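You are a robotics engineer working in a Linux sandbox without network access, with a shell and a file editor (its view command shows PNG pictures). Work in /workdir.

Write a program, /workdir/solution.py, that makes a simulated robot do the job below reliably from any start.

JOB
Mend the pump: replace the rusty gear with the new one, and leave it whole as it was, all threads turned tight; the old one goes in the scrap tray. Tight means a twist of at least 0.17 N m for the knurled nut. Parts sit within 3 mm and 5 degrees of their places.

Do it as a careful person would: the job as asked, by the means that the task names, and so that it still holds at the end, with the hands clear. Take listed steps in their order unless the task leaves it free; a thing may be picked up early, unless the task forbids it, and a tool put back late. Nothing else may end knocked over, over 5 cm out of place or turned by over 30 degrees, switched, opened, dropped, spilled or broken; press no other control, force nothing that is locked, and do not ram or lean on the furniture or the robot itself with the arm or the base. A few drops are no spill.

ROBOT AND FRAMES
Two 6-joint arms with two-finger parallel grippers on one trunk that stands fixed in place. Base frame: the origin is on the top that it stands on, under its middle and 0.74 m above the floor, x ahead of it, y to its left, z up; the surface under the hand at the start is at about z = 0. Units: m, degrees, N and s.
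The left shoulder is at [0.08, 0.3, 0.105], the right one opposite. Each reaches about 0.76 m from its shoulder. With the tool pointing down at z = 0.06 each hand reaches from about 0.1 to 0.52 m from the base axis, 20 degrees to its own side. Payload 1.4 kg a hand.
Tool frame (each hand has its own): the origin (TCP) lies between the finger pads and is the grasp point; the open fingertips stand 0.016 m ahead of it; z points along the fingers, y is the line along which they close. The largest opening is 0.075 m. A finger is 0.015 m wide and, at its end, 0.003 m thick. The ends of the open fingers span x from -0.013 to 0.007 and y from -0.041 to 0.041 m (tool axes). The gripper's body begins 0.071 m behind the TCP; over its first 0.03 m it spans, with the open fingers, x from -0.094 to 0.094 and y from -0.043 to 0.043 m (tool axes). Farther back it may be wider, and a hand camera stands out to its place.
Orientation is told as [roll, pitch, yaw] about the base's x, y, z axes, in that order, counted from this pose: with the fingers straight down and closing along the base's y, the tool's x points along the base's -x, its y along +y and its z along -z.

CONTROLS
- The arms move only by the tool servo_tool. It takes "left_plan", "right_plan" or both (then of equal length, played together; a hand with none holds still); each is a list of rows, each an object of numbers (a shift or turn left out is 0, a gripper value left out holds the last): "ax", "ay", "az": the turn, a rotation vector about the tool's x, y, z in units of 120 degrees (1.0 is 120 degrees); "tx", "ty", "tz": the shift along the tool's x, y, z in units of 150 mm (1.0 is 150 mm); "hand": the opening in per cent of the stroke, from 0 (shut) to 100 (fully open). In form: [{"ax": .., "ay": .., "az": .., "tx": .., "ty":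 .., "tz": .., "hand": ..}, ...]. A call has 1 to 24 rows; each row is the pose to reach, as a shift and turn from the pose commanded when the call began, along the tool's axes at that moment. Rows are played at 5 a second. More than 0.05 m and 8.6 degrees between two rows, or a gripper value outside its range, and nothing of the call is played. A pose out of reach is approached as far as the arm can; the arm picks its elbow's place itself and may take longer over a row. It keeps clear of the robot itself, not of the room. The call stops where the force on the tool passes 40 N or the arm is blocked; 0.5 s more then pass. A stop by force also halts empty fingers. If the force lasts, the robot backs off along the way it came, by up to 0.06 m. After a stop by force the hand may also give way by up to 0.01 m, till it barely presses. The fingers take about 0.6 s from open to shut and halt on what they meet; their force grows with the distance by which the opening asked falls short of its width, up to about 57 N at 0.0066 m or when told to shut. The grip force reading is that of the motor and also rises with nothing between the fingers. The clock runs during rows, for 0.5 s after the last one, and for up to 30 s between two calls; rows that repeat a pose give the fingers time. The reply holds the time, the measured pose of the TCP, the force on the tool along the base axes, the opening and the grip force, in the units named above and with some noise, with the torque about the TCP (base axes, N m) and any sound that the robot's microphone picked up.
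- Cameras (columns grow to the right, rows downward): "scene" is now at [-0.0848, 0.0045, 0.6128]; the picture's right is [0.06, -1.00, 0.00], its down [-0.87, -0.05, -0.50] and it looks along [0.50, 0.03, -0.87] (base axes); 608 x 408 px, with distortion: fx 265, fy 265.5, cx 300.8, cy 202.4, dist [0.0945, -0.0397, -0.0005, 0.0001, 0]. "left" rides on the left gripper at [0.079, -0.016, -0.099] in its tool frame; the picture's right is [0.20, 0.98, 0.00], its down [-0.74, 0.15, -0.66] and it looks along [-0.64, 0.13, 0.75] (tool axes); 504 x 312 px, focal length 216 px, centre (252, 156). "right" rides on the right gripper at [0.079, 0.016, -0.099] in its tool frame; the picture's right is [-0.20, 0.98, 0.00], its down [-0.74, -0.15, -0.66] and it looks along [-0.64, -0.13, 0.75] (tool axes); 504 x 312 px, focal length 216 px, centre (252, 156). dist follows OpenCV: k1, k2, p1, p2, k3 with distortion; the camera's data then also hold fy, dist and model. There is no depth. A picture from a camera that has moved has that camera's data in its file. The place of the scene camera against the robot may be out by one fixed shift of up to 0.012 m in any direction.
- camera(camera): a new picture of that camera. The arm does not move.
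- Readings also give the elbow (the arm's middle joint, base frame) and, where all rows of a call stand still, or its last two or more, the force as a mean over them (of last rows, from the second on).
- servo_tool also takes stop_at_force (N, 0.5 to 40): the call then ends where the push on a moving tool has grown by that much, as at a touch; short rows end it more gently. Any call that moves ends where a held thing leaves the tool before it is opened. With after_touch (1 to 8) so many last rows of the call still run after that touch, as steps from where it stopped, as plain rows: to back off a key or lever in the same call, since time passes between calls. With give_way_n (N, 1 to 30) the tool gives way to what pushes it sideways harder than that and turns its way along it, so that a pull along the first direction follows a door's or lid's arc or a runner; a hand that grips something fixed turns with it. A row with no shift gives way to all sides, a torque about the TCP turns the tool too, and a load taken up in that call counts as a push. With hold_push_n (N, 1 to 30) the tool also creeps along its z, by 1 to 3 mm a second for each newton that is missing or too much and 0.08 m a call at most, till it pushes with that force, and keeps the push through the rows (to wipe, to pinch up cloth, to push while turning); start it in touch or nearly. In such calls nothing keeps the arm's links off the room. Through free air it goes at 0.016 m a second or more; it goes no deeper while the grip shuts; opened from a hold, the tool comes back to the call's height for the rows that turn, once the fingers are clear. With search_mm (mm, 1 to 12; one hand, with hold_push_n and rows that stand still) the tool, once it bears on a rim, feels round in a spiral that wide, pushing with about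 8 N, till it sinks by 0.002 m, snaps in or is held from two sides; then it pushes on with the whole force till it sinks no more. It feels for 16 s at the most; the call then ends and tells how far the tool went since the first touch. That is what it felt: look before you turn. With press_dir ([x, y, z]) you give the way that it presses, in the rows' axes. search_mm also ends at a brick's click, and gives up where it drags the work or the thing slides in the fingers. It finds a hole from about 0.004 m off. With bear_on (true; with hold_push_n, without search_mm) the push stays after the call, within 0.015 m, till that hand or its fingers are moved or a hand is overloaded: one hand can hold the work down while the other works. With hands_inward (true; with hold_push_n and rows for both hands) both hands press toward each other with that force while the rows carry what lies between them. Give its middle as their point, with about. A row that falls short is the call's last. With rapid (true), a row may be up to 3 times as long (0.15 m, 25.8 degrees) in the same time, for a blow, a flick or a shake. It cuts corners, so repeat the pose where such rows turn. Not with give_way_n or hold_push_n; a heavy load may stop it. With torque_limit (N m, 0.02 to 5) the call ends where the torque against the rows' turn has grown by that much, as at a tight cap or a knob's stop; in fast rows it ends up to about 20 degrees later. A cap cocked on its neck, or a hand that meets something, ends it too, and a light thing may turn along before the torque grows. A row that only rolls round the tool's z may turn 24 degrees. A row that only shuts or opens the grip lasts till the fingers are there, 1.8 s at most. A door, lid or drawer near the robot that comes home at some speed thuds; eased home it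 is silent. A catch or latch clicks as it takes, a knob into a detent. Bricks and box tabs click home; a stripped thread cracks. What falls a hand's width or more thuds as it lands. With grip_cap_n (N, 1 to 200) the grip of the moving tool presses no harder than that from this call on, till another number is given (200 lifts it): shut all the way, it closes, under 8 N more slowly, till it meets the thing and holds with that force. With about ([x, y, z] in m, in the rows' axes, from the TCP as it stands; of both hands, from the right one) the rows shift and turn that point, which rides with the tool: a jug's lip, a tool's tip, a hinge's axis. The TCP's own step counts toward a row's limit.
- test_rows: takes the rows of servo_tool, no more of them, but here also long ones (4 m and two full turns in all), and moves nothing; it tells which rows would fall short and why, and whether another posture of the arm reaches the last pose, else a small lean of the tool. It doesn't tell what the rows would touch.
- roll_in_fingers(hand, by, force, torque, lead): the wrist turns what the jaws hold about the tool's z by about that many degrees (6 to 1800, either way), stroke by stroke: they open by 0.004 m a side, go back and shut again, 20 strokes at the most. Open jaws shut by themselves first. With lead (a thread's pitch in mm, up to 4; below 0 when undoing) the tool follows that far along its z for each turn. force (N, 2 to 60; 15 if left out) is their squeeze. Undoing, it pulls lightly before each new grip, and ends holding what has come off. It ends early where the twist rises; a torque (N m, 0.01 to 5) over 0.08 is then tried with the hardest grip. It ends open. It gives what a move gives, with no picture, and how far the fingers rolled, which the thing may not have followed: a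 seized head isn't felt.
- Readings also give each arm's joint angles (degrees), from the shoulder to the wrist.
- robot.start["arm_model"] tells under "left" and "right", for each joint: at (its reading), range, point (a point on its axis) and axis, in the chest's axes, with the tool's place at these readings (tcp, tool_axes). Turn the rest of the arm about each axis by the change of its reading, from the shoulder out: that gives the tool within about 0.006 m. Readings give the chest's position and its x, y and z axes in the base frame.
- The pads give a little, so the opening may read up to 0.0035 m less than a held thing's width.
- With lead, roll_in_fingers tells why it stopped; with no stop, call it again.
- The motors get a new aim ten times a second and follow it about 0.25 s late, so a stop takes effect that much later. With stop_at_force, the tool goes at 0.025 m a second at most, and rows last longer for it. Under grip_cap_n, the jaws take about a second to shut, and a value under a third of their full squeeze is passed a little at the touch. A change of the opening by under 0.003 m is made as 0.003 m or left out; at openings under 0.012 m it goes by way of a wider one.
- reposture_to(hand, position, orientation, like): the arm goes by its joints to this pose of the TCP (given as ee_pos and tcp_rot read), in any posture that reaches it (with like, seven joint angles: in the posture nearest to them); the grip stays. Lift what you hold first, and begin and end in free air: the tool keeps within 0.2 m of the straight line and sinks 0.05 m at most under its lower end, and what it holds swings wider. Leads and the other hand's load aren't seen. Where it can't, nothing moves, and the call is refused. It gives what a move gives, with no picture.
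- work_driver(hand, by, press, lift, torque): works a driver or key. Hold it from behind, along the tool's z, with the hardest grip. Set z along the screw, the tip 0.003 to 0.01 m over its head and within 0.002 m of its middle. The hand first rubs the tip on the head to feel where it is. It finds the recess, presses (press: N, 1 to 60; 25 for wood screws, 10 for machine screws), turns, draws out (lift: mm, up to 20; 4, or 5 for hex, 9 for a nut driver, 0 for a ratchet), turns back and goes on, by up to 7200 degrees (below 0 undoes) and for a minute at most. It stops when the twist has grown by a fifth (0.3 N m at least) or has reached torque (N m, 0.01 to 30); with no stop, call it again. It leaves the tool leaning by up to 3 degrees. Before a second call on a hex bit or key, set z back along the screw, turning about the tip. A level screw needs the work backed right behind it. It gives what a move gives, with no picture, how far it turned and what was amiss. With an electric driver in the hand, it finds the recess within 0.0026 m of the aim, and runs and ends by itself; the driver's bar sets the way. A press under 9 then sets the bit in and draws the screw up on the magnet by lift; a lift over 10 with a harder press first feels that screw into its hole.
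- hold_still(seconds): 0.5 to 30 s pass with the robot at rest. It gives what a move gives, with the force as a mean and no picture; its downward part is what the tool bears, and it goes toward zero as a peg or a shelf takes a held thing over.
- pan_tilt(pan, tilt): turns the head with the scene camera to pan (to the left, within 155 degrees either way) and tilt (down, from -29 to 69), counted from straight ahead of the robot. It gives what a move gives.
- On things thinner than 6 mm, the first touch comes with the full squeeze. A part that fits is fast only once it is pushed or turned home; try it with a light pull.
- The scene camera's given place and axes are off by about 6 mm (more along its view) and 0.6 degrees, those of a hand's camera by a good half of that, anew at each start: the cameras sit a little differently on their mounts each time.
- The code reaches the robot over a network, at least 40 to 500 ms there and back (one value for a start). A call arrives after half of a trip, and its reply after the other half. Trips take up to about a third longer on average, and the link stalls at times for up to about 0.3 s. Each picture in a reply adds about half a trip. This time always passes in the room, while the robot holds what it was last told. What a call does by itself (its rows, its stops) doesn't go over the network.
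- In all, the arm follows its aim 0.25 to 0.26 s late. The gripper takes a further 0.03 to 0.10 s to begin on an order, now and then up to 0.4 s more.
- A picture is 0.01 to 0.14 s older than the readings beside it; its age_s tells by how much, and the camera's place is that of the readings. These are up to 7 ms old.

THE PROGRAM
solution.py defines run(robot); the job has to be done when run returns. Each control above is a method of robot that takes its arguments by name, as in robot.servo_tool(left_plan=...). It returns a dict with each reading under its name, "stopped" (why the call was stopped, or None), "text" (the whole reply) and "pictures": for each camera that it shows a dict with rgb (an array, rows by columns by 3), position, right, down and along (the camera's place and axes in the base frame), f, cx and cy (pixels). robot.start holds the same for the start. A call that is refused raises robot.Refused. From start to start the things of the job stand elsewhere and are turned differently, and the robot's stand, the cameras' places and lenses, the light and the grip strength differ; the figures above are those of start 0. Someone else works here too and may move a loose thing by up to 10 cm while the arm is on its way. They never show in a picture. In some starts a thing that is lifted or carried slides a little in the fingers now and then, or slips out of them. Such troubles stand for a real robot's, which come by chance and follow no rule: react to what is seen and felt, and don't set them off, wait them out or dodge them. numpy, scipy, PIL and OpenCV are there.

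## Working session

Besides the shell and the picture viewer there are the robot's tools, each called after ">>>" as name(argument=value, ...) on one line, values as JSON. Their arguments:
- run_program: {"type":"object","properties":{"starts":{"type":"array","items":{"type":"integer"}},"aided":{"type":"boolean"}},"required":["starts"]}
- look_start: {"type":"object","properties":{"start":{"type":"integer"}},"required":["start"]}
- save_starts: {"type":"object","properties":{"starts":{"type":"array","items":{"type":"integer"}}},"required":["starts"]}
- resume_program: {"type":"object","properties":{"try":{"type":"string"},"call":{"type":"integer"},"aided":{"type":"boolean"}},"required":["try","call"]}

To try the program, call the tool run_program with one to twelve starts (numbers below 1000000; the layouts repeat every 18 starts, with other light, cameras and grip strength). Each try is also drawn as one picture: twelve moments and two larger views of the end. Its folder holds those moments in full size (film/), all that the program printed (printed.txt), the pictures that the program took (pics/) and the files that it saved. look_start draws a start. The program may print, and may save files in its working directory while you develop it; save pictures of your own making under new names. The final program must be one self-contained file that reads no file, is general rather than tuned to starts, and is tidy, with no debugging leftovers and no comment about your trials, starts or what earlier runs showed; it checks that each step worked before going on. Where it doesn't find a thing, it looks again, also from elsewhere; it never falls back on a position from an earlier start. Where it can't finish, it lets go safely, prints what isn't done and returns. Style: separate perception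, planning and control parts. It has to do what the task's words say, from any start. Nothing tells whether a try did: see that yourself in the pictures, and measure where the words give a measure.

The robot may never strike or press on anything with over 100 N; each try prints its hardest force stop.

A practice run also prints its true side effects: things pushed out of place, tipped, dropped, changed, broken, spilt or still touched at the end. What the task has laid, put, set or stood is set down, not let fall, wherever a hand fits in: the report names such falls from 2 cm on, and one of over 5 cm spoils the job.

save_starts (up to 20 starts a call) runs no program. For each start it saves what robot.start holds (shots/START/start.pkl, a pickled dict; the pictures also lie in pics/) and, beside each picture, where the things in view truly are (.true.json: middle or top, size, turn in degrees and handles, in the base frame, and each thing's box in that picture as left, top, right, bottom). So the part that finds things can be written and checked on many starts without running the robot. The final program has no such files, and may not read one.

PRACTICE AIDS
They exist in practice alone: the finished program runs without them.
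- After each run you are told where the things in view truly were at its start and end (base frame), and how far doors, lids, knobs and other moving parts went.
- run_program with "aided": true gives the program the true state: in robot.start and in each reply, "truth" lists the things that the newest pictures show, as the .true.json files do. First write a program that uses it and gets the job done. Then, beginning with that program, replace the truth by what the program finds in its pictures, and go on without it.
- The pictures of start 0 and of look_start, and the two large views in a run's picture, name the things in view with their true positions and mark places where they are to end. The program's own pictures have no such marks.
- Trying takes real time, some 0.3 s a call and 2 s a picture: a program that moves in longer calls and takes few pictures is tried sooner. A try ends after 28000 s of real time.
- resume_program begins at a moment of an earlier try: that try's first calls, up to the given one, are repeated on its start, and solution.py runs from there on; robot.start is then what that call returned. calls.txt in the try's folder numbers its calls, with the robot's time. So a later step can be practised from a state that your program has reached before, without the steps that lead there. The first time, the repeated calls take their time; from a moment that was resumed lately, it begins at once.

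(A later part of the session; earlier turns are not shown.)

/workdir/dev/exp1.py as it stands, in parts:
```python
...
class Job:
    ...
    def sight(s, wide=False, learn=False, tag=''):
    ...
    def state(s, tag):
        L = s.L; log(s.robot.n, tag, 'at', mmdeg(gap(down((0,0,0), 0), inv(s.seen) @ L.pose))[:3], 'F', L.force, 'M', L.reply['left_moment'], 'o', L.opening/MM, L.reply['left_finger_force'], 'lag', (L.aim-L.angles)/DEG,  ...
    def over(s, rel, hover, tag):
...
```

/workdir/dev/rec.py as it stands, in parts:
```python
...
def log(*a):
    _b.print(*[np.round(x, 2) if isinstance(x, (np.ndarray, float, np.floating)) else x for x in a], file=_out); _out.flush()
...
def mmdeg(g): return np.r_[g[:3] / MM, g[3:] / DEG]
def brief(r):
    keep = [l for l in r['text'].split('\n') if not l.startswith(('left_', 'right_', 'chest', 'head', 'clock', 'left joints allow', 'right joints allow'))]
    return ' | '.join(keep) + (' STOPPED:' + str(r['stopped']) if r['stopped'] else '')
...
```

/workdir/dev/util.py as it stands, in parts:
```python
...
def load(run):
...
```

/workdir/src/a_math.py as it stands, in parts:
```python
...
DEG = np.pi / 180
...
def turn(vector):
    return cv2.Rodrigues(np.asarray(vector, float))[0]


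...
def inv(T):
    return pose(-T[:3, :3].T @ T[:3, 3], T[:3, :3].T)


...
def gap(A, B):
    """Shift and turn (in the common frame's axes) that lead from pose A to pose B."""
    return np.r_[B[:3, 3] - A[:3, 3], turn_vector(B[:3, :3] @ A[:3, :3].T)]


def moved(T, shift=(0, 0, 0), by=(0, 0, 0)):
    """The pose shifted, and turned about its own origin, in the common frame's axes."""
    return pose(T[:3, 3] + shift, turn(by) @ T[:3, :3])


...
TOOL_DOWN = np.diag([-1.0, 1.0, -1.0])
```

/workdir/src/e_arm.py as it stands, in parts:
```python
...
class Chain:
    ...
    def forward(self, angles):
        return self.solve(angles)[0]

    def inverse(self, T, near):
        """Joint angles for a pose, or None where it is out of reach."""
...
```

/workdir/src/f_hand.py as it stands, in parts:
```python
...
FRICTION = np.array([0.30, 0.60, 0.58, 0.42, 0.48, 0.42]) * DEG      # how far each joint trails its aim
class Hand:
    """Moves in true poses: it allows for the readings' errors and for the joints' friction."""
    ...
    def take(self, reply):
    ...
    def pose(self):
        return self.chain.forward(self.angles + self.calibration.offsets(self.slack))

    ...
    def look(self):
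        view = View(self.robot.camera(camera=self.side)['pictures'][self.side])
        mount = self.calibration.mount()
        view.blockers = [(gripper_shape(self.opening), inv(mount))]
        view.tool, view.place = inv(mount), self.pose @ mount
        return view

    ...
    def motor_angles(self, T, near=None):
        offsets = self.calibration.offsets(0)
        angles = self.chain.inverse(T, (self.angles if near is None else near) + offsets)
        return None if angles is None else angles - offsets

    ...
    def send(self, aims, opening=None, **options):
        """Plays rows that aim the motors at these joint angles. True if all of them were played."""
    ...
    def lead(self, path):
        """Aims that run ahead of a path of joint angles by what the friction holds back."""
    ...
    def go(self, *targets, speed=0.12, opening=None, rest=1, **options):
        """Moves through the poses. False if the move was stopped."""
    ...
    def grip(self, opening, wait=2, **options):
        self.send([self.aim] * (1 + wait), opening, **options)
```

```bash
cd /workdir && cat src/f_hand.py dev/rec.py dev/exp1.py dev/vis.py dev/show.py dev/build.sh
```

```text
# ======================================================================================
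# Control: one hand
# ======================================================================================

class Trouble(Exception):
    """A step that did not work."""


STROKE = 75 * MM
FRICTION = np.array([0.30, 0.60, 0.58, 0.42, 0.48, 0.42]) * DEG      # how far each joint trails its aim


class Hand:
    """Moves in true poses: it allows for the readings' errors and for the joints' friction."""

    def __init__(self, robot, side):
        self.robot, self.side = robot, side
        self.chain = Chain(robot.start, side)
        self.angles, self.slack = None, 0.0
        self.take(robot.start)
        self.aim, self.aim_known = self.angles.copy(), True
        self.calibration = Calibration(self.chain, self.find_mount(robot.start['pictures'][side]))

    # ---- readings

    def take(self, reply):
        self.reply = reply
        turned = Rotation.from_euler('xyz', reply[self.side + '_tcp_rot'], degrees=True).as_matrix()
        self.read = pose(reply[self.side + '_ee_pos'], turned @ TOOL_DOWN)
        rough = np.array(reply[self.side + '_joint angles'])[JOINTS] * DEG
        now, jacobian = self.chain.solve(rough)
        scale = 1 / np.r_[[0.04 * MM] * 3, [0.04 * DEG] * 9]
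        angles = rough + np.linalg.lstsq(np.vstack([jacobian, np.eye(6)]) * scale[:, None],
                                         np.r_[gap(now, self.read), np.zeros(6)] * scale, rcond=None)[0]
        if self.angles is not None:
            self.slack = float(np.clip(self.slack - (angles[0] - self.angles[0]) / (0.17 * DEG), -1, 1))
        self.angles = angles
        self.opening = reply[self.side + '_opening']
        self.force = np.array(reply[self.side + '_force'])
        self.text = reply['text']

    @property
    def pose(self):
        return self.chain.forward(self.angles + self.calibration.offsets(self.slack))

    # ---- the camera

    def find_mount(self, picture):
        """The camera's true pose on the tool, from where the fingers show."""
        view, gripper = View(picture), gripper_shape(self.opening)
        told = inv(view.told) @ self.read
        doubt = np.r_[[4 * MM] * 3, [0.3 * DEG] * 3]

        def fitter(T, shift):
            start = view.slid(T, shift, UP)
            return view.fit(gripper, told, np.eye(4), doubt, start=start, spreads=(3, 2, 1.5, 1, 0.7))

        T, score = view.search(gripper, [moved(told, (0, 0, z * MM)) for z in (-5, 0, 5)], 18, fitter)
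        return inv(T if score > 0.35 else told)

    def look(self):
        view = View(self.robot.camera(camera=self.side)['pictures'][self.side])
        mount = self.calibration.mount()
        view.blockers = [(gripper_shape(self.opening), inv(mount))]
        view.tool, view.place = inv(mount), self.pose @ mount
        return view

    # ---- motion

    def motor_angles(self, T, near=None):
        offsets = self.calibration.offsets(0)
        angles = self.chain.inverse(T, (self.angles if near is None else near) + offsets)
        return None if angles is None else angles - offsets

    def reaches(self, T, margin=1.2 * DEG):
        return self.chain.room(self.motor_angles(T)) > margin

    def send(self, aims, opening=None, **options):
        """Plays rows that aim the motors at these joint angles. True if all of them were played."""
        back = inv(self.chain.forward(self.aim))
        rows = []
        for angles in aims:
            step = back @ self.chain.forward(angles)
            values = np.r_[step[:3, 3] / 0.15, turn_vector(step[:3, :3]) / (120 * DEG)]
            rows.append(dict(zip(('tx', 'ty', 'tz', 'ax', 'ay', 'az'), map(float, values))))
            if opening is not None:
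                rows[-1]['hand'] = float(np.clip(100 * opening / STROKE, 0, 100))
        self.take(self.robot.servo_tool(**{self.side + '_plan': rows}, **options))
        whole = not self.reply['stopped'] and 'out of reach' not in self.text
        if whole and not {'hold_push_n', 'give_way_n'} & set(options):
            self.aim = np.array(aims[-1])
        else:
            self.lose_aim()
        return whole

    def lose_aim(self):
        self.aim, self.aim_known = self.angles.copy(), False

    def lead(self, path):
        """Aims that run ahead of a path of joint angles by what the friction holds back."""
        aims, aim, at = [], self.aim.copy(), self.angles.copy()
        way = -np.sign(self.slack) if abs(self.slack) > 0.5 else 0.0
        backlash = self.calibration.values[6]
        link = at[0] + self.slack * backlash
        for angles in path:
            angles = angles.copy()
            if abs(angles[0] - link) > 0.03 * DEG:
                way, link = np.sign(angles[0] - link), angles[0]
                angles[0] += way * backlash
            else:
                angles[0] = at[0]
            step = angles - at
            moving = np.abs(step) > 0.03 * DEG
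            ahead = np.clip((aim - at) * np.sign(step), 0.8 * FRICTION, 1.6 * FRICTION)
            aim = np.where(moving, angles + np.sign(step) * ahead, aim)
            at = np.where(moving, angles, at)
            aims.append(np.clip(aim, self.chain.limits[:, 0] + 0.1 * DEG, self.chain.limits[:, 1] - 0.1 * DEG))
        return aims

    def line(self, targets, speed, turning=35 * DEG, start=None):
        """Joint angles, row by row, along straight lines through these poses (speeds per second)."""
        path, here, near = [], self.pose if start is None else start, self.angles
        for target in targets:
            change = gap(here, target)
            count = int(np.ceil(5 * max(norm(change[:3]) / speed, norm(change[3:]) / turning, 0.01)))
            for share in np.arange(1, count + 1) / count:
                near = self.motor_angles(moved(here, change[:3] * share, change[3:] * share), near)
                if self.chain.room(near) < 0:
                    raise Trouble('a pose is out of reach')
                path.append(near)
            here = target
        return path

    def go(self, *targets, speed=0.12, opening=None, rest=1, **options):
        """Moves through the poses. False if the move was stopped."""
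        before, path = self.angles, self.line(targets, speed)
        aims = self.lead(path)
        aims += aims[-1:] * rest
        for first in range(0, len(aims), 24):
            if not self.send(aims[first:first + 24], opening, **options):
                return False
        return True

    def settle(self, target, within=0.4 * MM, tries=6, point=(0, 0, 0)):
        """Creeps up to a pose until this point of the tool is so near its place."""
        for _ in range(tries):
            error = gap(self.pose @ pose(point), target @ pose(point))
            if norm(error[:3] * (1, 1, 0.4)) < within and norm(error[3:]) < 0.6 * DEG:
                return True
            self.go(target, speed=0.04)
        return False

    def grip(self, opening, wait=2, **options):
        self.send([self.aim] * (1 + wait), opening, **options)

import pickle as _pickle, builtins as _b
_out = open('log.txt', 'w')
def log(*a):
    _b.print(*[np.round(x, 2) if isinstance(x, (np.ndarray, float, np.floating)) else x for x in a], file=_out); _out.flush()
np.set_printoptions(suppress=True, linewidth=200)
class _Rec:
    def __init__(s, robot):
        s._r = robot; s.start = robot.start; s.Refused = robot.Refused; s.log = [('start', {}, robot.start)]; s.n = 0
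    def __getattr__(s, name):
        f = getattr(s._r, name)
        def g(**kw):
            r = f(**kw); s.n += 1; s.log.append((name, kw, r)); return r
        return g
    def note(s, **kw): s.log.append(('note', kw, {}))
    def save(s): _pickle.dump(s.log, open('log.pkl', 'wb'))
def mmdeg(g): return np.r_[g[:3] / MM, g[3:] / DEG]
def brief(r):
    keep = [l for l in r['text'].split('\n') if not l.startswith(('left_', 'right_', 'chest', 'head', 'clock', 'left joints allow', 'right joints allow'))]
    return ' | '.join(keep) + (' STOPPED:' + str(r['stopped']) if r['stopped'] else '')
def run(robot):
    rec = _Rec(robot)
    try: main(rec)
    finally: rec.save()
def down(position, yaw, lean=0.0):
    return pose(position, turn([0, 0, yaw]) @ TOOL_DOWN @ turn([0, lean, 0]))
SEAT = dict(plate=pose([0,0,.046]), cover=pose([0,0,.051]), nutA=pose([0,.05,.061]), nutB=pose([0,-.05,.061]), sprocket=pose([0,.015,.074]))
LOFTS = dict(plate=plate_lofts(), cover=cover_lofts(), nutA=nut_lofts(), nutB=nut_lofts(), sprocket=sprocket_lofts())
def pump_shape(parts): return Shape(housing_lofts() + [l for p in parts for l in placed(LOFTS[p], SEAT[p])])
class Job:
    def __init__(s, robot):
        s.robot = robot; s.L = Hand(robot, 'left')
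        T = {t['name']: t for t in robot.start['truth']}
        s.pump = pose(T['pump cover']['centre'][:2] + [0]); s.parts = list(SEAT)
    def sight(s, wide=False, learn=False, tag=''):
        L = s.L; view = L.look(); shape = pump_shape(s.parts); exp = inv(view.place) @ s.pump
        if wide:
            fitter = lambda T, d: view.fit(shape, exp, np.eye(4), np.r_[[.01]*3, [.06]*3], start=view.swung(T, d, (0,0,.04)), spreads=(4,3,2,1.5,1,.7))
            T, sc = view.search(shape, [spin(a*DEG) @ exp for a in (-4,0,4)], 36, fitter, blur=2.0)
        else:
            T, sc = view.fit(shape, exp, view.tool, np.r_[[1.5*MM]*3, [.4*DEG]*3])
        log(s.robot.n, 'sight', tag, sc, mmdeg(gap(s.pump, view.place @ T)))
        s.robot.note(tag=tag, T=T, tool=view.tool, place=view.place, parts=list(s.parts), opening=L.opening)
        if learn:
            s.pump = L.calibration.add('pump', s.pump, (.01,.01,2*DEG), L.angles, L.slack, T)
            log('   cal', L.calibration.values[:7]/DEG, mmdeg(L.calibration.values[7:]), s.pump[:2,3]/MM, yaw_of(s.pump)/DEG)
        s.seen = L.pose @ L.calibration.mount() @ T
        return s.seen
    def state(s, tag):
        L = s.L; log(s.robot.n, tag, 'at', mmdeg(gap(down((0,0,0), 0), inv(s.seen) @ L.pose))[:3], 'F', L.force, 'M', L.reply['left_moment'], 'o', L.opening/MM, L.reply['left_finger_force'], 'lag', (L.aim-L.angles)/DEG, brief(L.reply))
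    def over(s, rel, hover, tag):
        L = s.L
        for k in range(2):
            tgt = s.seen @ pose([0,0,hover]) @ rel
            L.go(tgt)
            errs = [mmdeg(gap(L.pose, tgt))]
            for i in range(5 if k else 1):
                L.go(tgt, speed=.04); errs.append(mmdeg(gap(L.pose, tgt)))
            log('   settle', *[e[:3].round(1) for e in errs], errs[-1][3:])
            s.sight(tag=tag)
def main(robot):
    J = Job(robot); L = J.L
    log('mount', mmdeg(gap(inv(L.read) @ View(robot.start['pictures']['left']).told, L.calibration.mount())))
    L.go(moved(L.pose, (-.02,0,.02)))
    for p, yaw in (((-.02,0,.125), 0), ((0,.04,.125), -90), ((0,-.02,.12), -60)):
        L.go(J.pump @ down(p, yaw*DEG)); J.sight(True, True, 'cal')
    rel = down((0,.015,.088), -90*DEG)
    L.grip(.05); J.over(rel, .022, 'sprocket')
    L.go(J.seen @ rel, speed=.03); J.state('down'); J.sight(tag='at')
    L.grip(0); J.state('grip'); J.sight(tag='gripped')
    for k in range(8):
        L.send([L.motor_angles(J.seen @ pose([0,0,.003*(k+1)]) @ rel)]*2); J.state('pull')
    J.parts.remove('sprocket')
    L.go(J.seen @ pose([0,0,.03]) @ rel); J.sight(tag='held sprocket')
    spot = J.pump @ down((-.11,.06,.0155), -90*DEG)
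    L.go(moved(spot, (0,0,.10)), moved(spot, (0,0,.012))); L.look(); J.state('above')
    L.go(moved(spot, (0,0,-.012)), speed=.01, stop_at_force=8); J.state('touch')
    L.send([L.aim]*2); J.state('still')
    L.grip(.05); J.state('open'); L.look()
    L.go(moved(spot, (0,0,.02))); J.state('up'); L.look()
    L.go(moved(spot, (0,-.03,.01))); J.state('up'); L.look()
    L.go(moved(spot, (0,0,.10)))
    rel = down((0,.05,.089), -30*DEG)
    L.grip(.04); J.over(rel, .022, 'nutA')
    L.go(J.seen @ rel, speed=.03); J.state('down'); J.sight(tag='at')
    for k in range(3):
        L.take(robot.roll_in_fingers(hand='left', by=-1800, force=30, lead=-1.25)); L.lose_aim(); J.state('roll'); L.look()
        log([t for t in L.reply.get('truth', []) if 'nut' in t['name']])
        if L.opening < .026: break
import sys; sys.path.insert(0,'/workdir/dev')
import glob, pickle
for _f in sorted(glob.glob('/workdir/src/*.py')): exec(compile(open(_f).read(),_f,'exec'))
from util import load
np.set_printoptions(suppress=True,precision=4,linewidth=170)
def draw(view, bodies, s=3, crop=None, rot=True, blockers=True, label=None, g=.7):
    im=cv2.resize(((view.rgb/255.)**g*255).astype('u1'),None,fx=s,fy=s,interpolation=cv2.INTER_CUBIC)
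    cols=[(0,255,0),(255,0,255),(255,255,0),(0,255,255),(255,80,80),(255,255,255)]
    for k,(sh,T) in enumerate(bodies):
        idx=view.visible(sh,T,[b for j,b in enumerate(bodies) if j!=k],blockers)
        for u,v in (view.project(apply(T,sh.points[idx]))+.5)*s-.5:
            u,v=int(round(u)),int(round(v)); im[v:v+(2 if s>3 else 1),u:u+2]=cols[k%6]
    if rot: im=im[::-1,::-1]
    if crop is not None:
        x0,y0,x1,y1=[int(c*s) for c in crop]; im=im[y0:y1,x0:x1]
    im=np.ascontiguousarray(im)
    if label: cv2.putText(im,label,(4,14),cv2.FONT_HERSHEY_SIMPLEX,.45,(255,255,0),1,cv2.LINE_AA)
    return im
def tile(ims, cols, out='/tmp/a.png'):
    H=max(i.shape[0] for i in ims);W=max(i.shape[1] for i in ims);rows=-(-len(ims)//cols)
    M=np.zeros((rows*H,cols*W,3),'u1')
    for k,i in enumerate(ims): M[k//cols*H:k//cols*H+i.shape[0],k%cols*W:k%cols*W+i.shape[1]]=i
    cv2.imwrite(out,M[...,::-1])
def read_pose(r,side):
    return pose(r[side+'_ee_pos'],Rotation.from_euler('xyz',r[side+'_tcp_rot'],degrees=True).as_matrix()@TOOL_DOWN)
import sys,glob,os,cv2,numpy as np
run=sys.argv[1]; nums=[int(x) for x in sys.argv[2].split(',')]; s=float(sys.argv[3]); crop=[int(x) for x in sys.argv[4].split(',')]; cols=int(sys.argv[5]) if len(sys.argv)>5 else 3
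import pickle
log=[e for e in pickle.load(open(glob.glob(f'/workdir/runs/{run}*/log.pkl')[0],'rb')) if e[0]!='note']
ims=[]
for n in nums:
    pics=log[n][2]['pictures']; cam=log[n][1].get('camera','scene'); im=pics[cam]['rgb']
    if cam!='scene': im=im[::-1,::-1]
    im=im[crop[1]:crop[3],crop[0]:crop[2]]
    im=cv2.resize(((im/255.)**.7*255).astype('u1'),None,fx=s,fy=s,interpolation=cv2.INTER_CUBIC)
    cv2.putText(im,str(n),(4,16),cv2.FONT_HERSHEY_SIMPLEX,.55,(255,255,0),1,cv2.LINE_AA);ims.append(im)
H=max(i.shape[0] for i in ims);W=max(i.shape[1] for i in ims);rows=-(-len(ims)//cols)
M=np.zeros((rows*H,cols*W,3),'u1')
for k,i in enumerate(ims): M[k//cols*H:k//cols*H+i.shape[0],k%cols*W:k%cols*W+i.shape[1]]=i
cv2.imwrite('/tmp/a.png',M[...,::-1])
#!/bin/bash
cd /workdir; cat src/[a-f]*.py dev/rec.py "$@" > solution.py; python3 -c "import ast;ast.parse(open('solution.py').read())"
```

```bash
cd /workdir && cat runs/005_start2/log.txt | cut -c1-330; cat runs/005_start2/printed.txt | tail -20; cat shots/2/pics/000_scene.true.json | python3 -c "
import json,sys
for t in json.load(sys.stdin): print(t)" | cut -c1-420
```

```text
mount [-2.44  0.07  1.81  0.13  0.1  -0.39]
3 sight cal 0.6 [ 2.34  2.16 -0.79  1.   -0.67 -1.6 ]
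   cal [-0.56 -0.08 -0.01  0.24 -1.16  0.55  0.17] [ 0.    0.   -0.    0.02  0.02 -0.01] [340.   149.98] -0.46
5 sight cal 0.57 [ 1.63  1.61  0.69 -0.15  0.21  0.17]
   cal [-0.71 -0.01 -0.01  0.14 -1.05 -0.3   0.17] [-0.16 -0.03 -0.    0.01  0.    0.05] [342.03 151.75] -1.14
7 sight cal 0.61 [ 0.48 -0.96  0.33 -0.24  0.1  -0.2 ]
   cal [-0.66  0.04 -0.06  0.13 -1.02 -0.08  0.17] [-0.14 -0.04 -0.   -0.02  0.04  0.06] [342.26 151.31] -1.04
   settle [0.8 0.1 2. ] [-0.9  0.2 -0.9] [0.17 0.3  0.35]
11 sight sprocket 0.57 [ 0.92 -1.51  0.25 -0.19 -0.05 -0.2 ]
   settle [ 0.1 -0.9 -1. ] [-0.6  0.5  1.8] [ 2.  -0.5  1.4] [1.  0.  0.6] [-0.4 -0.4  0.8] [-1.1  0.1 -0.8] [ 0.15  0.25 -0.28]
18 sight sprocket 0.58 [ 0.74 -1.07  0.29 -0.15 -0.06 -0.18]
19 down at [-0.34 15.02 89.53] F [0.6 0.7 1.5] M [0.02, 0.08, 0.05] o 50.0 0.0 lag [ 0.25  0.72  0.52 -0.5   0.25 -0.29] 
20 sight at 0.59 [ 0.64 -1.33 -0.01 -0.16  0.03 -0.18]
21 grip at [ 0.04 15.41 88.84] F [-0.8  0.2  3.5] M [-0.05, 0.04, 0.08] o 33.0 56.0 lag [ 0.29  0.54  0.48 -0.4   0.15 -0.18] 
22 sight gripped 0.57 [ 0.76 -0.95 -0.05 -0.14  0.01 -0.12]
23 pull at [-0.49 15.17 89.37] F [-0.5  0.  -1.2] M [0.0, -0.03, -0.01] o 33.0 56.1 lag [-0.12  0.13 -0.56  0.46 -0.18  0.15] 
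24 pull at [-1.15 15.54 89.48] F [-1.6  1.1 -3.6] M [0.01, -0.06, 0.01] o 33.0 55.7 lag [-0.06  0.07 -1.15  0.95 -0.16  0.18] 
25 pull at [-1.43 15.63 89.77] F [-4.4  2.7 -6.2] M [0.01, -0.17, -0.02] o 33.0 56.2 lag [-0.06 -0.02 -1.67  1.45 -0.14  0.17] 
26 pull at [-1.61 15.78 89.87] F [-6.5  4.1 -9.6] M [0.01, -0.25, -0.04] o 33.0 55.7 lag [-0.07 -0.13 -2.21  1.99 -0.15  0.16] 
27 pull at [-1.24 15.41 90.08] F [-0.4  1.5 -7.6] M [-0.02, -0.29, -0.08] o 33.0 56.0 lag [-0.27 -0.8  -2.04  1.94 -0.11  0.11] 
28 pull at [-1.34 15.29 90.08] F [ -3.2   2.9 -11.2] M [-0.03, -0.46, -0.08] o 33.0 56.2 lag [-0.23 -0.87 -2.64  2.57 -0.06  0.13] 
29 pull at [-1.51 15.28 90.17] F [ -6.8   5.8 -14.5] M [0.0, -0.48, -0.07] o 33.0 55.9 lag [-0.03 -1.02 -3.12  3.04 -0.03  0.12] 
30 pull at [-1.61 15.06 90.39] F [ -7.    4.1 -15.8] M [0.01, -0.44, -0.04] o 33.0 55.8 lag [-0.03 -1.31 -3.41  3.34  0.05  0.12] 
32 sight held sprocket 0.54 [ 0.14 -1.06  0.54 -0.11 -0.02 -0.24]
34 above at [-111.23   59.89   27.41] F [0.8 1.1 1.5] M [0.01, 0.09, -0.03] o 33.0 56.3 lag [-0.02  0.45  0.55 -0.52  0.6   0.17] 
35 touch at [-111.38   60.56   16.81] F [-0.4  1.1  0.5] M [-0.03, 0.03, 0.0] o 33.0 55.7 lag [0. 0. 0. 0. 0. 0.] stopped in row 7 (left hand): the force on the tool changed by as much as was asked; the commanded pose now lies on the row's line, as far along as the tool got STOPPED:stopped in row 7 (left hand): the force on the 
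36 still at [-111.18   60.98   16.8 ] F [-0.8 -0.9 -0.2] M [-0.03, 0.02, 0.07] o 33.0 55.5 lag [ 0.15  0.03 -0.02  0.01  0.03  0.07] 
37 open at [-114.68   61.52   17.25] F [-1.  -0.4  1.3] M [-0.03, -0.05, -0.02] o 50.0 0.1 lag [-0.01  0.01  0.09 -0.91  0.6   0.19] 
39 up at [-111.75   63.28   34.01] F [-0.1 -0.8 -2.5] M [-0.09, -0.02, 0.03] o 50.0 0.1 lag [ 0.07 -0.52 -0.84  0.2   0.12  0.29] 
41 up at [-109.6    31.75   25.28] F [-2.1  3.2 -0.3] M [0.06, 0.03, -0.01] o 50.0 0.2 lag [ 0.27  0.21 -0.63 -0.71 -0.67  0.4 ] 
   settle [-2.2  0.4 -0.2] [ 1.  -0.8  2.4] [-0.35 -0.47 -0.14]
47 sight nutA 0.58 [-1.86 -0.41 -0.54 -0.01 -0.23 -0.08]
   settle [ 0.6 -0.5  0.9] [-0.4 -1.3 -0.2] [-0.7 -0.3  0. ] [-0.4 -0.2  0.3] [ 0.1 -0.8 -0.7] [-0.9 -1.1 -0.4] [-0.2   0.22 -0.11]
54 sight nutA 0.58 [-1.44 -0.6  -0.66 -0.04 -0.32 -0.11]
55 down at [-0.83 50.74 87.75] F [ 2.9 -0.7  2.2] M [0.08, 0.04, 0.05] o 39.9 0.0 lag [ 0.21  0.39  0.3  -0.33 -0.86  0.04] 
56 sight at 0.6 [-1.24 -1.04 -0.59 -0.11 -0.53 -0.16]
57 roll at [-6.69 62.77 70.22] F [1.5 0.4 1.5] M [0.05, -0.06, 0.05] o 16.8 27.3 lag [0. 0. 0. 0. 0. 0.] fingers rolled: -125.0 | strokes: 4 | stopped: the grip shut on nothing STOPPED:the grip shut on nothing
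[{'name': 'knurled nut', 'centre': [0.34, 0.2, 0.074], 'size': [0.024, 0.024, 0.024], 'yaw': 39.0, 'tilt': 0, 'foot_top_z': [0.062, 0.086]}, {'name': 'knurled nut', 'centre': [0.34, 0.1, 0.073], 'size': [0.024, 0.024, 0.024], 'yaw': -90.0, 'tilt': 0, 'foot_top_z': [0.061, 0.085]}]
time_s
things
```

View /workdir/start0/pics/000_scene.png

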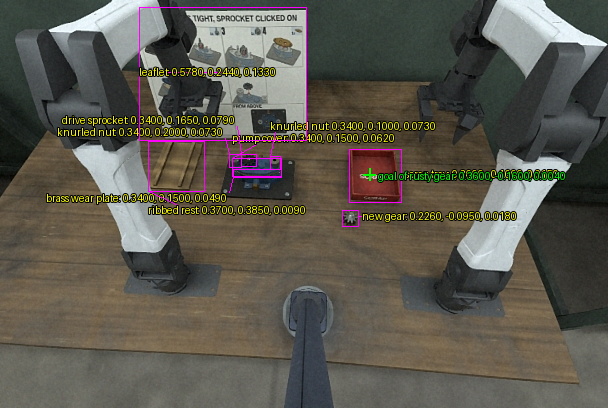

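```bash
cd /workdir && python3 -c "
import json
d=json.load(open('shots/2/pics/000_scene.true.json'))
for t in d['things']: print(t)" | cut -c1-420; cat dev/util.py; python3 - <<'E'
import sys; sys.path.insert(0,'/workdir/dev')
from util import load
L=load('005_start2')
for e in L[:3]: print(e[0], list(e[2].keys()))
print(L[1][2]['text'])
print([e for e in L if e[0]=='roll_in_fingers'][0][2]['text'])
E
```

```text
{'name': 'new gear', 'centre': [0.362, 0.007, 0.018], 'size': [0.036, 0.034, 0.035], 'yaw': 58.0, 'tilt': 0, 'foot_top_z': [0.0, 0.035], 'box': [327, 162, 340, 175]}
{'name': 'brass wear plate', 'centre': [0.34, 0.15, 0.049], 'size': [0.126, 0.056, 0.005], 'yaw': -90.0, 'tilt': 0, 'foot_top_z': [0.046, 0.051], 'box': [265, 157, 307, 168]}
{'name': 'pump cover', 'centre': [0.34, 0.15, 0.062], 'size': [0.126, 0.05, 0.022], 'yaw': -90.0, 'tilt': 0, 'foot_top_z': [0.051, 0.073], 'box': [264, 148, 307, 166]}
{'name': 'knurled nut', 'centre': [0.34, 0.2, 0.073], 'size': [0.024, 0.024, 0.024], 'yaw': -90.0, 'tilt': 0, 'foot_top_z': [0.061, 0.085], 'box': [263, 143, 273, 155]}
{'name': 'knurled nut', 'centre': [0.34, 0.1, 0.073], 'size': [0.024, 0.024, 0.024], 'yaw': -90.0, 'tilt': 0, 'foot_top_z': [0.061, 0.085], 'box': [297, 149, 307, 161]}
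{'name': 'drive sprocket', 'centre': [0.34, 0.165, 0.079], 'size': [0.034, 0.034, 0.011], 'yaw': -90.0, 'tilt': 0, 'foot_top_z': [0.074, 0.085], 'box': [273, 145, 286, 156]}
{'name': 'scrap tray', 'top': [0.36, -0.16, 0.004], 'size': [0.108, 0.138], 'yaw': -90.0}
{'name': 'ribbed rest', 'centre': [0.37, 0.385, 0.009], 'size': [0.11, 0.16, 0.017], 'yaw': -90.0, 'tilt': 0, 'foot_top_z': [0.0, 0.017], 'box': [193, 124, 243, 170]}
{'name': 'scrap tray', 'centre': [0.36, -0.16, 0.015], 'size': [0.12, 0.15, 0.03], 'yaw': -90.0, 'tilt': 0, 'foot_top_z': [0.0, 0.03], 'box': [366, 152, 413, 207]}
{'name': 'leaflet', 'centre': [0.632, 0.069, 0.133], 'size': [0.42, 0.193, 0.265], 'yaw': -91.0, 'tilt': 0, 'foot_top_z': [0.0, 0.265], 'box': [263, -2, 424, 138]}
import pickle, numpy as np, cv2, sys
sys.path.insert(0,'/workdir/dev')
from kin import *
np.set_printoptions(suppress=True,precision=4,linewidth=170)
def load(run):
    log=pickle.load(open(f'/workdir/runs/{run}/log.pkl','rb')); out=[]; last=log[0][2]; cmd={}; tag=None
    for name,kw,r in log[1:]:
        if name=='note':
            if 'p' in kw and 'side' in kw: cmd[kw['side']]=(kw['p'],kw['R'])
            if 'tag' in kw: tag=kw['tag']
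        elif name=='camera':
            out.append(dict(pic=r['pictures'][kw['camera']],cam=kw['camera'],r=last,cmd=dict(cmd),truth=r.get('truth'),tag=tag))
        elif 'left_ee_pos' in r: last=r
    return log[0][2],out
def camT(pic):
    T=np.eye(4);T[:3,:3]=Rot.from_matrix(np.array([pic['right'],pic['down'],pic['along']]).T).as_matrix();T[:3,3]=pic['position'];return TTraceback (most recent call last):
  File "<stdin>", line 4, in <module>
KeyError: 0
```

```bash
cd /workdir && python3 - <<'E'
import pickle, numpy as np
L=pickle.load(open('runs/005_start2/log.pkl','rb'))
print(list(L[0][2].keys()))
print(L[1][0], L[1][2]['text'])
print([e for e in L if e[0]=='roll_in_fingers'][0][2]['text'])
print(L[0][2]['arm_model']['left'])
E
cat runs/005_start2/calls.txt | head -70 | cut -c1-200; ls runs/005_start2
```

```text
['stopped', 'text', 'clock', 'left_ee_pos', 'left_tcp_rot', 'left_force', 'left_moment', 'left_opening', 'left_finger_force', 'left_joint angles', 'left_elbow', 'right_ee_pos', 'right_tcp_rot', 'right_force', 'right_moment', 'right_opening', 'right_finger_force', 'right_joint angles', 'right_elbow', 'chest position', 'chest axes', 'head pan, tilt', 'truth', 'pictures', 'arm_model']
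servo_tool clock: 1.3
left_ee_pos: [0.3763, 0.2939, 0.1313]
left_tcp_rot: [-0.5, 1.1, -0.2]
left_force: [-0.3, 0.5, -0.1]
left_moment: [0.05, -0.08, 0.0]
left_opening: 0.075
left_finger_force: 0.1
left_joint angles: [0.8, 20.8, 0.0, 78.6, 81.7, 89.5, 0.6]
left_elbow: [0.174, 0.298, 0.352]
right_ee_pos: [0.3972, -0.2947, 0.1188]
right_tcp_rot: [0.5, 1.7, 0.0]
right_force: [0.0, 0.6, -0.1]
right_moment: [0.01, 0.01, 0.02]
right_opening: 0.075
right_finger_force: 0.0
right_joint angles: [0.6, 26.2, 0.0, 74.0, 81.5, 89.5, 0.6]
right_elbow: [0.1969, -0.2991, 0.3419]
left joints allow a turn about the tool's z of: [120.0, -120.0]
chest position: [-0.0001, 0.0001, 0.105]
chest axes: [[1.0, 0.0, 0.0], [0.0, 1.0, 0.0], [0.0, 0.0, 1.0]]
head pan, tilt: [12.5, 61.6]
clock: 135.2
left_ee_pos: [0.3352, 0.2138, 0.0689]
left_tcp_rot: [0.6, -5.0, 105.2]
left_force: [1.5, 0.4, 1.5]
left_mean force: [0.57, 0.12, 1.24]
left_moment: [0.05, -0.06, 0.05]
left_opening: 0.0168
left_finger_force: 27.3
left_joint angles: [12.0, 2.8, 0.0, 113.9, 66.2, 94.2, 117.4]
left_elbow: [0.0919, 0.293, 0.369]
right_ee_pos: [0.3972, -0.2948, 0.1188]
right_tcp_rot: [0.5, 1.7, 0.0]
right_force: [-1.2, -0.3, 0.1]
right_mean force: [0.14, -0.15, -0.05]
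right_moment: [-0.04, 0.04, 0.02]
right_opening: 0.075
right_finger_force: 0.1
right_joint angles: [0.6, 26.2, 0.0, 74.0, 81.5, 89.5, 0.6]
right_elbow: [0.1969, -0.2991, 0.3419]
chest position: [-0.0001, 0.0001, 0.105]
chest axes: [[1.0, 0.0, 0.0], [0.0, 1.0, 0.0], [0.0, 0.0, 1.0]]
head pan, tilt: [12.5, 61.6]
fingers rolled: -125.0
strokes: 4
stopped: the grip shut on nothing
{'at': [0.55, 25.27, 0.01, 76.55, 79.18, 89.47, 0.56], 'range': [[-148.0, 173.0], [-88.0, 118.0], [0.0, 0.0], [2.0, 175.0], [-88.0, 88.0], [2.0, 178.0], [-118.0, 118.0]], 'point': [[0.06, 0.3, -0.0409], [0.08, 0.2998, 0.0], [0.08, 0.2998, 0.0], [0.1927, 0.2987, 0.2388], [0.4448, 0.2963, 0.2473], [0.483, 0.2959, 0.1726], [0.4429, 0.296, 0.138]], 'axis': [[0.0, 0.0, -1.0], [0.0096, 1.0, 0.0], [0.0, 0.0, 0.0], [0.0096, 1.0, 0.0], [0.0096, 1.0, 0.0], [0.9998, -0.0096, -0.0175], [0.0176, 0.009, 0.9998]], 'slides': [False, False, False, False, False, False, False], 'tcp': [0.3966, 0.2948, 0.0078], 'tool_axes': [[-0.9998, -0.0002, 0.0176], [-0.0003, 1.0, -0.009], [-0.0176, -0.009, -0.9998]]}
1 1.3 s servo_tool
2 3.4 s servo_tool
3 3.5 s camera
4 7.3 s servo_tool
5 7.4 s camera
6 9.5 s servo_tool
7 9.5 s camera
8 11.2 s servo_tool
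9 12.9 s servo_tool
10 13.9 s servo_tool
11 14.0 s camera
12 15.0 s servo_tool
13 16.0 s servo_tool
14 17.0 s servo_tool
15 17.9 s servo_tool
16 18.9 s servo_tool
17 19.9 s servo_tool
18 19.9 s camera
19 21.6 s servo_tool
20 21.7 s camera
21 23.1 s servo_tool
22 23.2 s camera
23 24.2 s servo_tool
24 25.2 s servo_tool
25 26.2 s servo_tool
26 27.2 s servo_tool
27 28.1 s servo_tool
28 29.1 s servo_tool
29 30.1 s servo_tool
30 31.1 s servo_tool
31 32.2 s servo_tool
32 32.3 s camera
33 35.2 s servo_tool
34 35.2 s camera
35 37.3 s servo_tool
36 38.3 s servo_tool
37 39.7 s servo_tool
38 39.7 s camera
39 40.7 s servo_tool
40 40.8 s camera
41 42.0 s servo_tool
42 42.1 s camera
43 43.7 s servo_tool
44 45.1 s servo_tool
45 47.7 s servo_tool
46 48.6 s servo_tool
47 48.7 s camera
48 49.8 s servo_tool
49 50.7 s servo_tool
50 51.7 s servo_tool
51 52.7 s servo_tool
52 53.6 s servo_tool
53 54.6 s servo_tool
54 54.7 s camera
55 56.4 s servo_tool
56 56.4 s camera
57 135.2 s roll_in_fingers
58 135.3 s camera
calls.txt
film
film.png
log.pkl
log.txt
pics
printed.txt
solution.py
```

```bash
cd /workdir && cat > dev/exp2.py <<'E'
def down(position, yaw, lean=0.0):
    return pose(position, turn([0, 0, yaw]) @ TOOL_DOWN @ turn([0, lean, 0]))
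def main(robot):
    import os
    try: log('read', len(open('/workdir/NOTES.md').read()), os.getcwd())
    except Exception as e: log('noread', e, os.getcwd())
    L = Hand(robot, 'left')
    L.go(moved(L.pose, (-.02,0,.02)))
    L.go(down((.34,.17,.125), -90*DEG))
    q0 = L.aim.copy()
    sg = np.array([1,1,-1,1,1,1])
    for k in list(range(1,16)) + list(range(14,-12,-1)):
        L.send([q0 + sg*k*.12*DEG]); log('ramp', k, ((L.angles-q0)*sg/DEG), L.force, L.reply['left_moment'])
    for k in range(2):
        L.send([L.aim]*10); log('wait', ((L.angles-q0)*sg/DEG))
    rng = np.random.default_rng(0)
    for mode in range(3):
      for trial in range(5):
        q = q0 + rng.normal(size=6)*1.0*DEG
        if mode == 0: amps = [a*s for a,s in zip(np.linspace(2.2,.5,10), [1,-1]*5) for _ in range(2)]
        if mode == 1: amps = [a*s for a,s in zip(np.linspace(5,.8,14), [1,-1]*7)]
        if mode == 2: amps = [a*s for a,s in zip(np.linspace(2.0,.7,6), [1,-1]*3) for _ in range(2)]
        L.send([q + sg*a*FRICTION for a in amps] + [q])
        log('dither', mode, (L.angles-q)/DEG, mmdeg(gap(L.chain.forward(q), L.read))[:3], L.force, brief(L.reply))
    T = down((.34,.2,.125), -80*DEG)
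    r = robot.reposture_to(hand='left', position=list(T[:3,3]), orientation=[0,0,-80]); L.take(r); log('repost', brief(r), mmdeg(gap(T, L.read)))
    L.aim = L.chain.inverse(T, L.angles)
    for trial in range(3):
        q = L.aim.copy()
        amps = [a*s for a,s in zip(np.linspace(2.2,.5,10), [1,-1]*5) for _ in range(2)]
        L.send([q + sg*a*FRICTION for a in amps] + [q])
        log('dither', (L.angles-q)/DEG, mmdeg(gap(L.chain.forward(q), L.read))[:3], L.force, brief(L.reply))
E
dev/build.sh dev/exp2.py
```

```text
(no output)
```

>>> run_program(starts=[2], aided=true)

```text
start 2: the program ran to its end; ended at 115 s after 64 calls; force stops 0; side effects: none; picture: runs/006_start2/film.png
truly, at the start (base frame, m): new gear middle [0.362, 0.007, 0.018], turned 58.0 degrees; brass wear plate middle [0.34, 0.15, 0.049], turned -90.0 degrees; pump cover middle [0.34, 0.15, 0.062], turned -90.0 degrees; knurled nut middle [0.34, 0.2, 0.073], turned -90.0 degrees; knurled nut middle [0.34, 0.1, 0.073], turned -90.0 degrees; drive sprocket middle [0.34, 0.165, 0.079], turned -90.0 degrees; scrap tray top [0.36, -0.16, 0.004], turned -90.0 degrees; ribbed rest middle [0.37, 0.385, 0.009], turned -90.0 degrees; scrap tray middle [0.36, -0.16, 0.015], turned -90.0 degrees; leaflet middle [0.632, 0.069, 0.133], turned -91.0 degrees
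truly, at the end (base frame, m): new gear middle [0.362, 0.007, 0.018], turned 58.0 degrees; brass wear plate middle [0.34, 0.15, 0.049], turned -90.0 degrees; pump cover middle [0.34, 0.15, 0.062], turned -90.0 degrees; knurled nut middle [0.34, 0.2, 0.073], turned -90.0 degrees; knurled nut middle [0.34, 0.1, 0.073], turned -90.0 degrees; drive sprocket middle [0.34, 0.165, 0.079], turned -90.0 degrees; scrap tray top [0.36, -0.16, 0.004], turned -90.0 degrees; scrap tray middle [0.36, -0.16, 0.015], turned -90.0 degrees; ribbed rest middle [0.37, 0.385, 0.009], turned -90.0 degrees; leaflet middle [0.632, 0.069, 0.133], turned -91.0 degrees
```

```bash
cd /workdir && cat runs/006_start2/log.txt | cut -c1-200
```

```text
read 1020 /workdir/runs/006_start2
ramp 1 [-0.26  0.79  0.53  0.38 -0.16 -0.01] [ 2.9 -1.8  1.7] [0.02, 0.06, -0.01]
ramp 2 [-0.26  0.8   0.54  0.42 -0.18 -0.02] [ 2.9 -1.1  1.9] [-0.03, 0.04, -0.01]
ramp 3 [-0.1   0.8   0.51  0.38 -0.15  0.06] [ 2.4 -0.7  1.8] [-0.01, 0.01, -0.04]
ramp 4 [0.12 0.81 0.54 0.5  0.13 0.17] [ 0.1  0.4 -0.6] [-0.03, 0.02, -0.04]
ramp 5 [0.2  0.78 0.53 0.43 0.16 0.26] [ 5.6 -1.   2.2] [-0.01, 0.05, -0.08]
ramp 6 [0.17 0.77 0.5  0.44 0.15 0.25] [2.5 0.1 0.1] [-0.04, 0.05, -0.04]
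ramp 7 [0.57 0.81 0.56 0.49 0.44 0.49] [-1.9  0.7 -2.6] [-0.04, -0.01, -0.04]
ramp 8 [0.57 0.81 0.56 0.49 0.44 0.49] [-0.4  1.7 -1.1] [-0.02, 0.01, -0.02]
ramp 9 [0.63 0.81 0.57 0.47 0.41 0.57] [1.5 1.4 0.1] [-0.05, 0.01, -0.05]
ramp 10 [0.82 0.91 0.66 1.07 0.62 0.67] [-5.   4.7 -3.6] [-0.09, -0.06, 0.02]
ramp 11 [0.84 0.88 0.66 1.   0.64 0.68] [-3.9  3.2 -1.8] [-0.07, 0.0, -0.02]
ramp 12 [0.87 0.87 0.66 1.01 0.67 0.64] [-3.   3.2 -2.3] [-0.07, -0.04, -0.06]
ramp 13 [1.46 1.02 0.75 0.98 1.22 1.09] [-2.7  2.6 -2.5] [-0.08, 0.01, -0.03]
ramp 14 [1.42 1.03 0.77 1.01 1.21 1.17] [-4.2  1.9 -1.2] [-0.07, -0.02, -0.06]
ramp 15 [1.42 1.05 0.8  1.04 1.21 1.17] [-3.3  2.9 -2.6] [-0.07, 0.02, -0.06]
ramp 14 [1.43 1.06 0.8  1.03 1.2  1.18] [-3.1  3.  -2.5] [-0.06, -0.02, -0.06]
ramp 13 [1.43 1.08 0.85 1.06 1.21 1.17] [-3.5  2.6 -1.8] [-0.03, 0.0, -0.03]
ramp 12 [1.4  1.07 1.04 1.27 1.21 1.16] [-3.6  2.6 -1.9] [-0.08, 0.01, -0.07]
ramp 11 [1.14 1.01 0.97 1.11 1.14 1.18] [ 0.1 -1.4 -0.8] [-0.03, 0.02, 0.04]
ramp 10 [1.19 1.06 1.02 1.17 1.15 1.15] [-1.8  0.9 -0.3] [0.06, -0.02, 0.0]
ramp 9 [1.18 1.05 1.02 1.17 1.16 1.15] [-1.6  0.9 -0.5] [-0.02, 0.0, 0.0]
ramp 8 [1.11 1.02 0.98 1.07 1.06 1.06] [ 1.7 -3.2  1.8] [0.03, 0.02, 0.1]
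ramp 7 [1.04 1.02 0.98 1.07 1.05 1.08] [ 1.2 -2.6  0.8] [0.05, 0.0, 0.03]
ramp 6 [0.98 1.02 1.   1.07 1.06 0.99] [ 2.9 -2.8  2.2] [0.06, 0.02, 0.03]
ramp 5 [0.97 1.02 1.   1.07 1.04 0.99] [ 0.1 -1.5  0.8] [0.03, 0.04, 0.03]
ramp 4 [0.74 0.99 0.95 1.01 0.75 0.88] [ 1.4 -1.7  0.5] [0.09, 0.02, 0.07]
ramp 3 [0.74 0.98 0.96 1.02 0.75 0.88] [ 1.5 -2.5  1.4] [0.07, 0.0, 0.05]
ramp 2 [0.53 0.99 0.92 1.01 0.75 0.68] [ 3.  -2.9  1. ] [0.06, 0.02, 0.08]
ramp 1 [0.26 0.93 0.75 0.71 0.34 0.59] [-0.3 -1.3  0.3] [0.01, -0.01, 0.06]
ramp 0 [0.23 0.95 0.78 0.68 0.4  0.57] [ 1.5 -1.4 -0.4] [0.04, 0.0, 0.04]
ramp -1 [0.21 0.74 0.4  0.22 0.4  0.17] [ 3.9 -3.8  2.1] [0.07, 0.02, 0.06]
ramp -2 [0.03 0.64 0.36 0.2  0.14 0.17] [ 4.1 -3.2  1.8] [0.08, 0.03, 0.05]
ramp -3 [0.04 0.67 0.37 0.23 0.13 0.17] [ 3.7 -3.7  1.1] [0.08, 0.0, 0.02]
ramp -4 [-0.07  0.65  0.37  0.24  0.14  0.07] [ 3.3 -3.4  1.6] [0.06, -0.01, 0.06]
ramp -5 [-0.41  0.1  -0.16 -0.18 -0.17  0.01] [ 6.3 -5.3  3.7] [0.13, 0.01, 0.08]
ramp -6 [-0.4   0.13 -0.13 -0.13 -0.13  0.  ] [ 2.5 -2.4  1.1] [0.05, 0.03, 0.03]
ramp -7 [-0.59  0.05 -0.19 -0.18 -0.44 -0.53] [ 2.9 -3.2 -0.8] [0.03, -0.06, 0.07]
ramp -8 [-0.64 -0.38 -0.63 -0.53 -0.45 -0.56] [ 6.2 -4.9  2.8] [0.06, 0.07, 0.08]
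ramp -9 [-0.89 -0.37 -0.76 -0.61 -0.73 -0.63] [ 3.1 -2.6  1.8] [0.07, 0.05, 0.1]
ramp -10 [-0.97 -0.49 -0.8  -0.61 -0.75 -0.77] [ 3.6 -4.   1.1] [0.05, 0.01, 0.03]
ramp -11 [-0.94 -0.44 -0.77 -0.65 -0.73 -0.76] [ 2.5 -2.7  0.7] [0.1, 0.0, 0.03]
wait [-0.98 -0.46 -0.78 -0.63 -0.76 -0.73]
wait [-0.99 -0.49 -0.82 -0.66 -0.75 -0.73]
dither 0 [-0.01  0.06  0.38 -0.14  0.18  0.1 ] [-0.58  1.03 -1.77] [-0.2 -0.6 -1.2] 
dither 0 [ 0.06 -0.02  0.31 -0.05 -0.01  0.2 ] [-1.2   0.27 -1.16] [-0.3 -0.8 -0.4] 
dither 0 [-0.17  0.16 -0.05  0.07 -0.01 -0.11] [ 0.43  0.85 -0.59] [ 0.5 -0.9  1.4] 
dither 0 [-0.13  0.1  -0.03  0.11 -0.06  0.1 ] [-0.1   0.6  -0.33] [ 2.3 -2.   1.2] 
dither 0 [ 0.04  0.04  0.15  0.17 -0.12 -0.13] [-1.28  0.2  -0.89] [-3.   1.  -2.8] 
dither 1 [-0.01  0.11  0.08  0.07  0.03 -0.05] [-0.39  0.44 -0.83] [ 2.3 -2.2 -0.1] 
dither 1 [-0.09  0.05  0.23 -0.02 -0.1   0.07] [-0.78  0.61 -1.21] [-1.2  1.5 -1.6] 
dither 1 [-0.    0.03  0.36 -0.05  0.1   0.03] [-0.91  0.95 -1.53] [-4.7  0.9 -2.7] 
dither 1 [-0.01  0.07  0.34 -0.14 -0.   -0.11] [-0.56  0.53 -1.79] [ 1.  -1.6 -0.4] 
dither 1 [-0.01 -0.09  0.32  0.08 -0.06 -0.03] [-1.52  0.77 -0.85] [ 0.8 -0.7 -0.7] 
dither 2 [ 0.    0.11  0.32 -0.22 -0.15  0.05] [-0.59 -0.19 -2.01] [ 0.1 -1.4  0.5] 
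dither 2 [0.21 0.07 0.13 0.11 0.06 0.02] [-1.26 -0.3  -0.82] [ 1.8 -1.   0.3] 
dither 2 [-0.03  0.05  0.1   0.06 -0.11  0.11] [-0.73  0.21 -0.69] [0.  0.  0.7] 
dither 2 [-0.01  0.    0.16  0.09 -0.11  0.07] [-1.12  0.37 -0.69] [-1.6  0.8 -1.6] 
dither 2 [ 0.03  0.18  0.28 -0.19 -0.1   0.15] [-0.61 -0.19 -2.13] [ 2.5 -2.   0.7] 
repost  [-0.2  -2.6  -1.5   0.06  0.82 -0.7 ]
dither [ 0.05  0.05 -0.12  0.25  0.07 -0.18] [-0.3  0.2  0.4] [-1.4  0.5 -0.5] 
dither [-0.07  0.05  0.2   0.04  0.01 -0.08] [-0.7  0.8 -1. ] [ 0.2 -0.7  0. ] 
dither [-0.08  0.08  0.17 -0.07 -0.07 -0.09] [-0.2  0.4 -1.1] [-5.1  2.1 -3.1] 
```

```bash
cd /workdir
cat >> dev/rec.py <<'E'
class _P(_pickle.Pickler):
    def persistent_id(s, o):
        if isinstance(o, _Rec): return 'robot'
        if isinstance(o, type) and globals().get(o.__name__) is o and o.__module__ == __name__: return 'class ' + o.__name__
class _U(_pickle.Unpickler):
    def persistent_load(s, p): return s.robot if p == 'robot' else globals()[p[6:]]
def checkpoint(robot, name, obj):
    log('CHECKPOINT', name, 'call', robot.n)
    with open(f'cp_{name}.pkl', 'wb') as f: _P(f).dump((robot.n, obj))
def restore(robot, run, name):
    u = _U(open(f'/workdir/runs/{run}/cp_{name}.pkl', 'rb')); u.robot = robot
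    robot.n, obj = u.load(); robot.log += [('skipped', {}, {})] * robot.n
    return obj
E
python3 - <<'E'
s=open('/workdir/dev/exp1.py').read()
s=s[:s.index('def main')]
s=s.replace("for i in range(5 if k else 1):","for i in range(2 if k else 0):")
open('/workdir/dev/job0.py','w').write(s+'''
    def truth(s, name):
        r = s.robot.log[[i for i, e in enumerate(s.robot.log) if e[0] == 'camera'][-1]][2]
        return [(t['centre'], t['yaw'], t['tilt']) for t in r.get('truth', []) if name in t['name'] and 'centre' in t]
    def arc(s, centre, yaw0, yaw1, z0, z1, step=20*DEG):
        L = s.L; n = int(np.ceil(abs(yaw1-yaw0)/step)); path = []; near = L.angles
        for k in np.arange(1, n+1)/n:
            near = L.motor_angles(centre @ down((0,0,z0+(z1-z0)*k), yaw0+(yaw1-yaw0)*k), near); path.append(near)
        aims = L.lead(path)
        return aims + aims[-1:]
''')
E
cat > dev/exp3.py <<'E'
def main(robot):
    J = Job(robot); L = J.L
    L.go(moved(L.pose, (-.02,0,.02)))
    for p, yaw in (((-.02,0,.125), 0), ((0,.04,.125), -90), ((0,-.02,.12), -60), ((0,.05,.12), 60)):
        L.go(J.pump @ down(p, yaw*DEG)); J.sight(True, True, 'cal')
    L.go(J.pump @ down((0,.03,.125), -20*DEG))
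    rel = down((0,.015,.088), -90*DEG)
    L.grip(.05); J.over(rel, .022, 'sprocket')
    L.go(J.seen @ rel, speed=.03); J.state('down')
    L.grip(0); J.state('grip')
    L.go(J.seen @ pose([0,0,.04]) @ rel, speed=.02); J.state('pull')
    J.parts.remove('sprocket')
    spot = J.pump @ down((-.11,.06,.0155), -90*DEG)
    L.go(moved(spot, (0,0,.10)), moved(spot, (0,0,.012)))
    L.go(moved(spot, (0,0,-.004)), speed=.02); J.state('touch')
    L.grip(.05); J.state('open')
    L.go(moved(spot, (0,0,.10)))
    rel = down((0,.05,.0905), -110*DEG)
    L.grip(.034); J.over(rel, .022, 'nutA')
    L.go(J.seen @ rel, speed=.03); J.state('down'); J.sight(tag='at')
    checkpoint(robot, 'nutA', J)
    centre = J.seen @ pose([0,.05,0]); z = .0905
    for k in range(8):
        L.grip(0, wait=0); J.state('grip')
        L.send(J.arc(centre, -110*DEG, 70*DEG, z+.001, z+.004), rapid=True); J.state('turned')
        z = (inv(J.seen) @ L.pose)[2,3]
        L.look(); log('   truth', J.truth('nut'))
        tz = [t for t in J.truth('nut') if t[0][1] > .15][0][0][2]
        if z > .0905 + tz - .073 + .01: break
        z = .0905 + tz - .073
        L.grip(.034, wait=0); J.state('open')
        L.send(J.arc(centre, 70*DEG, -110*DEG, z, z), rapid=True); J.state('back')
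        L.look(); log('   truth', J.truth('nut'))
E
dev/build.sh dev/job0.py dev/exp3.py
```

```text
(no output)
```

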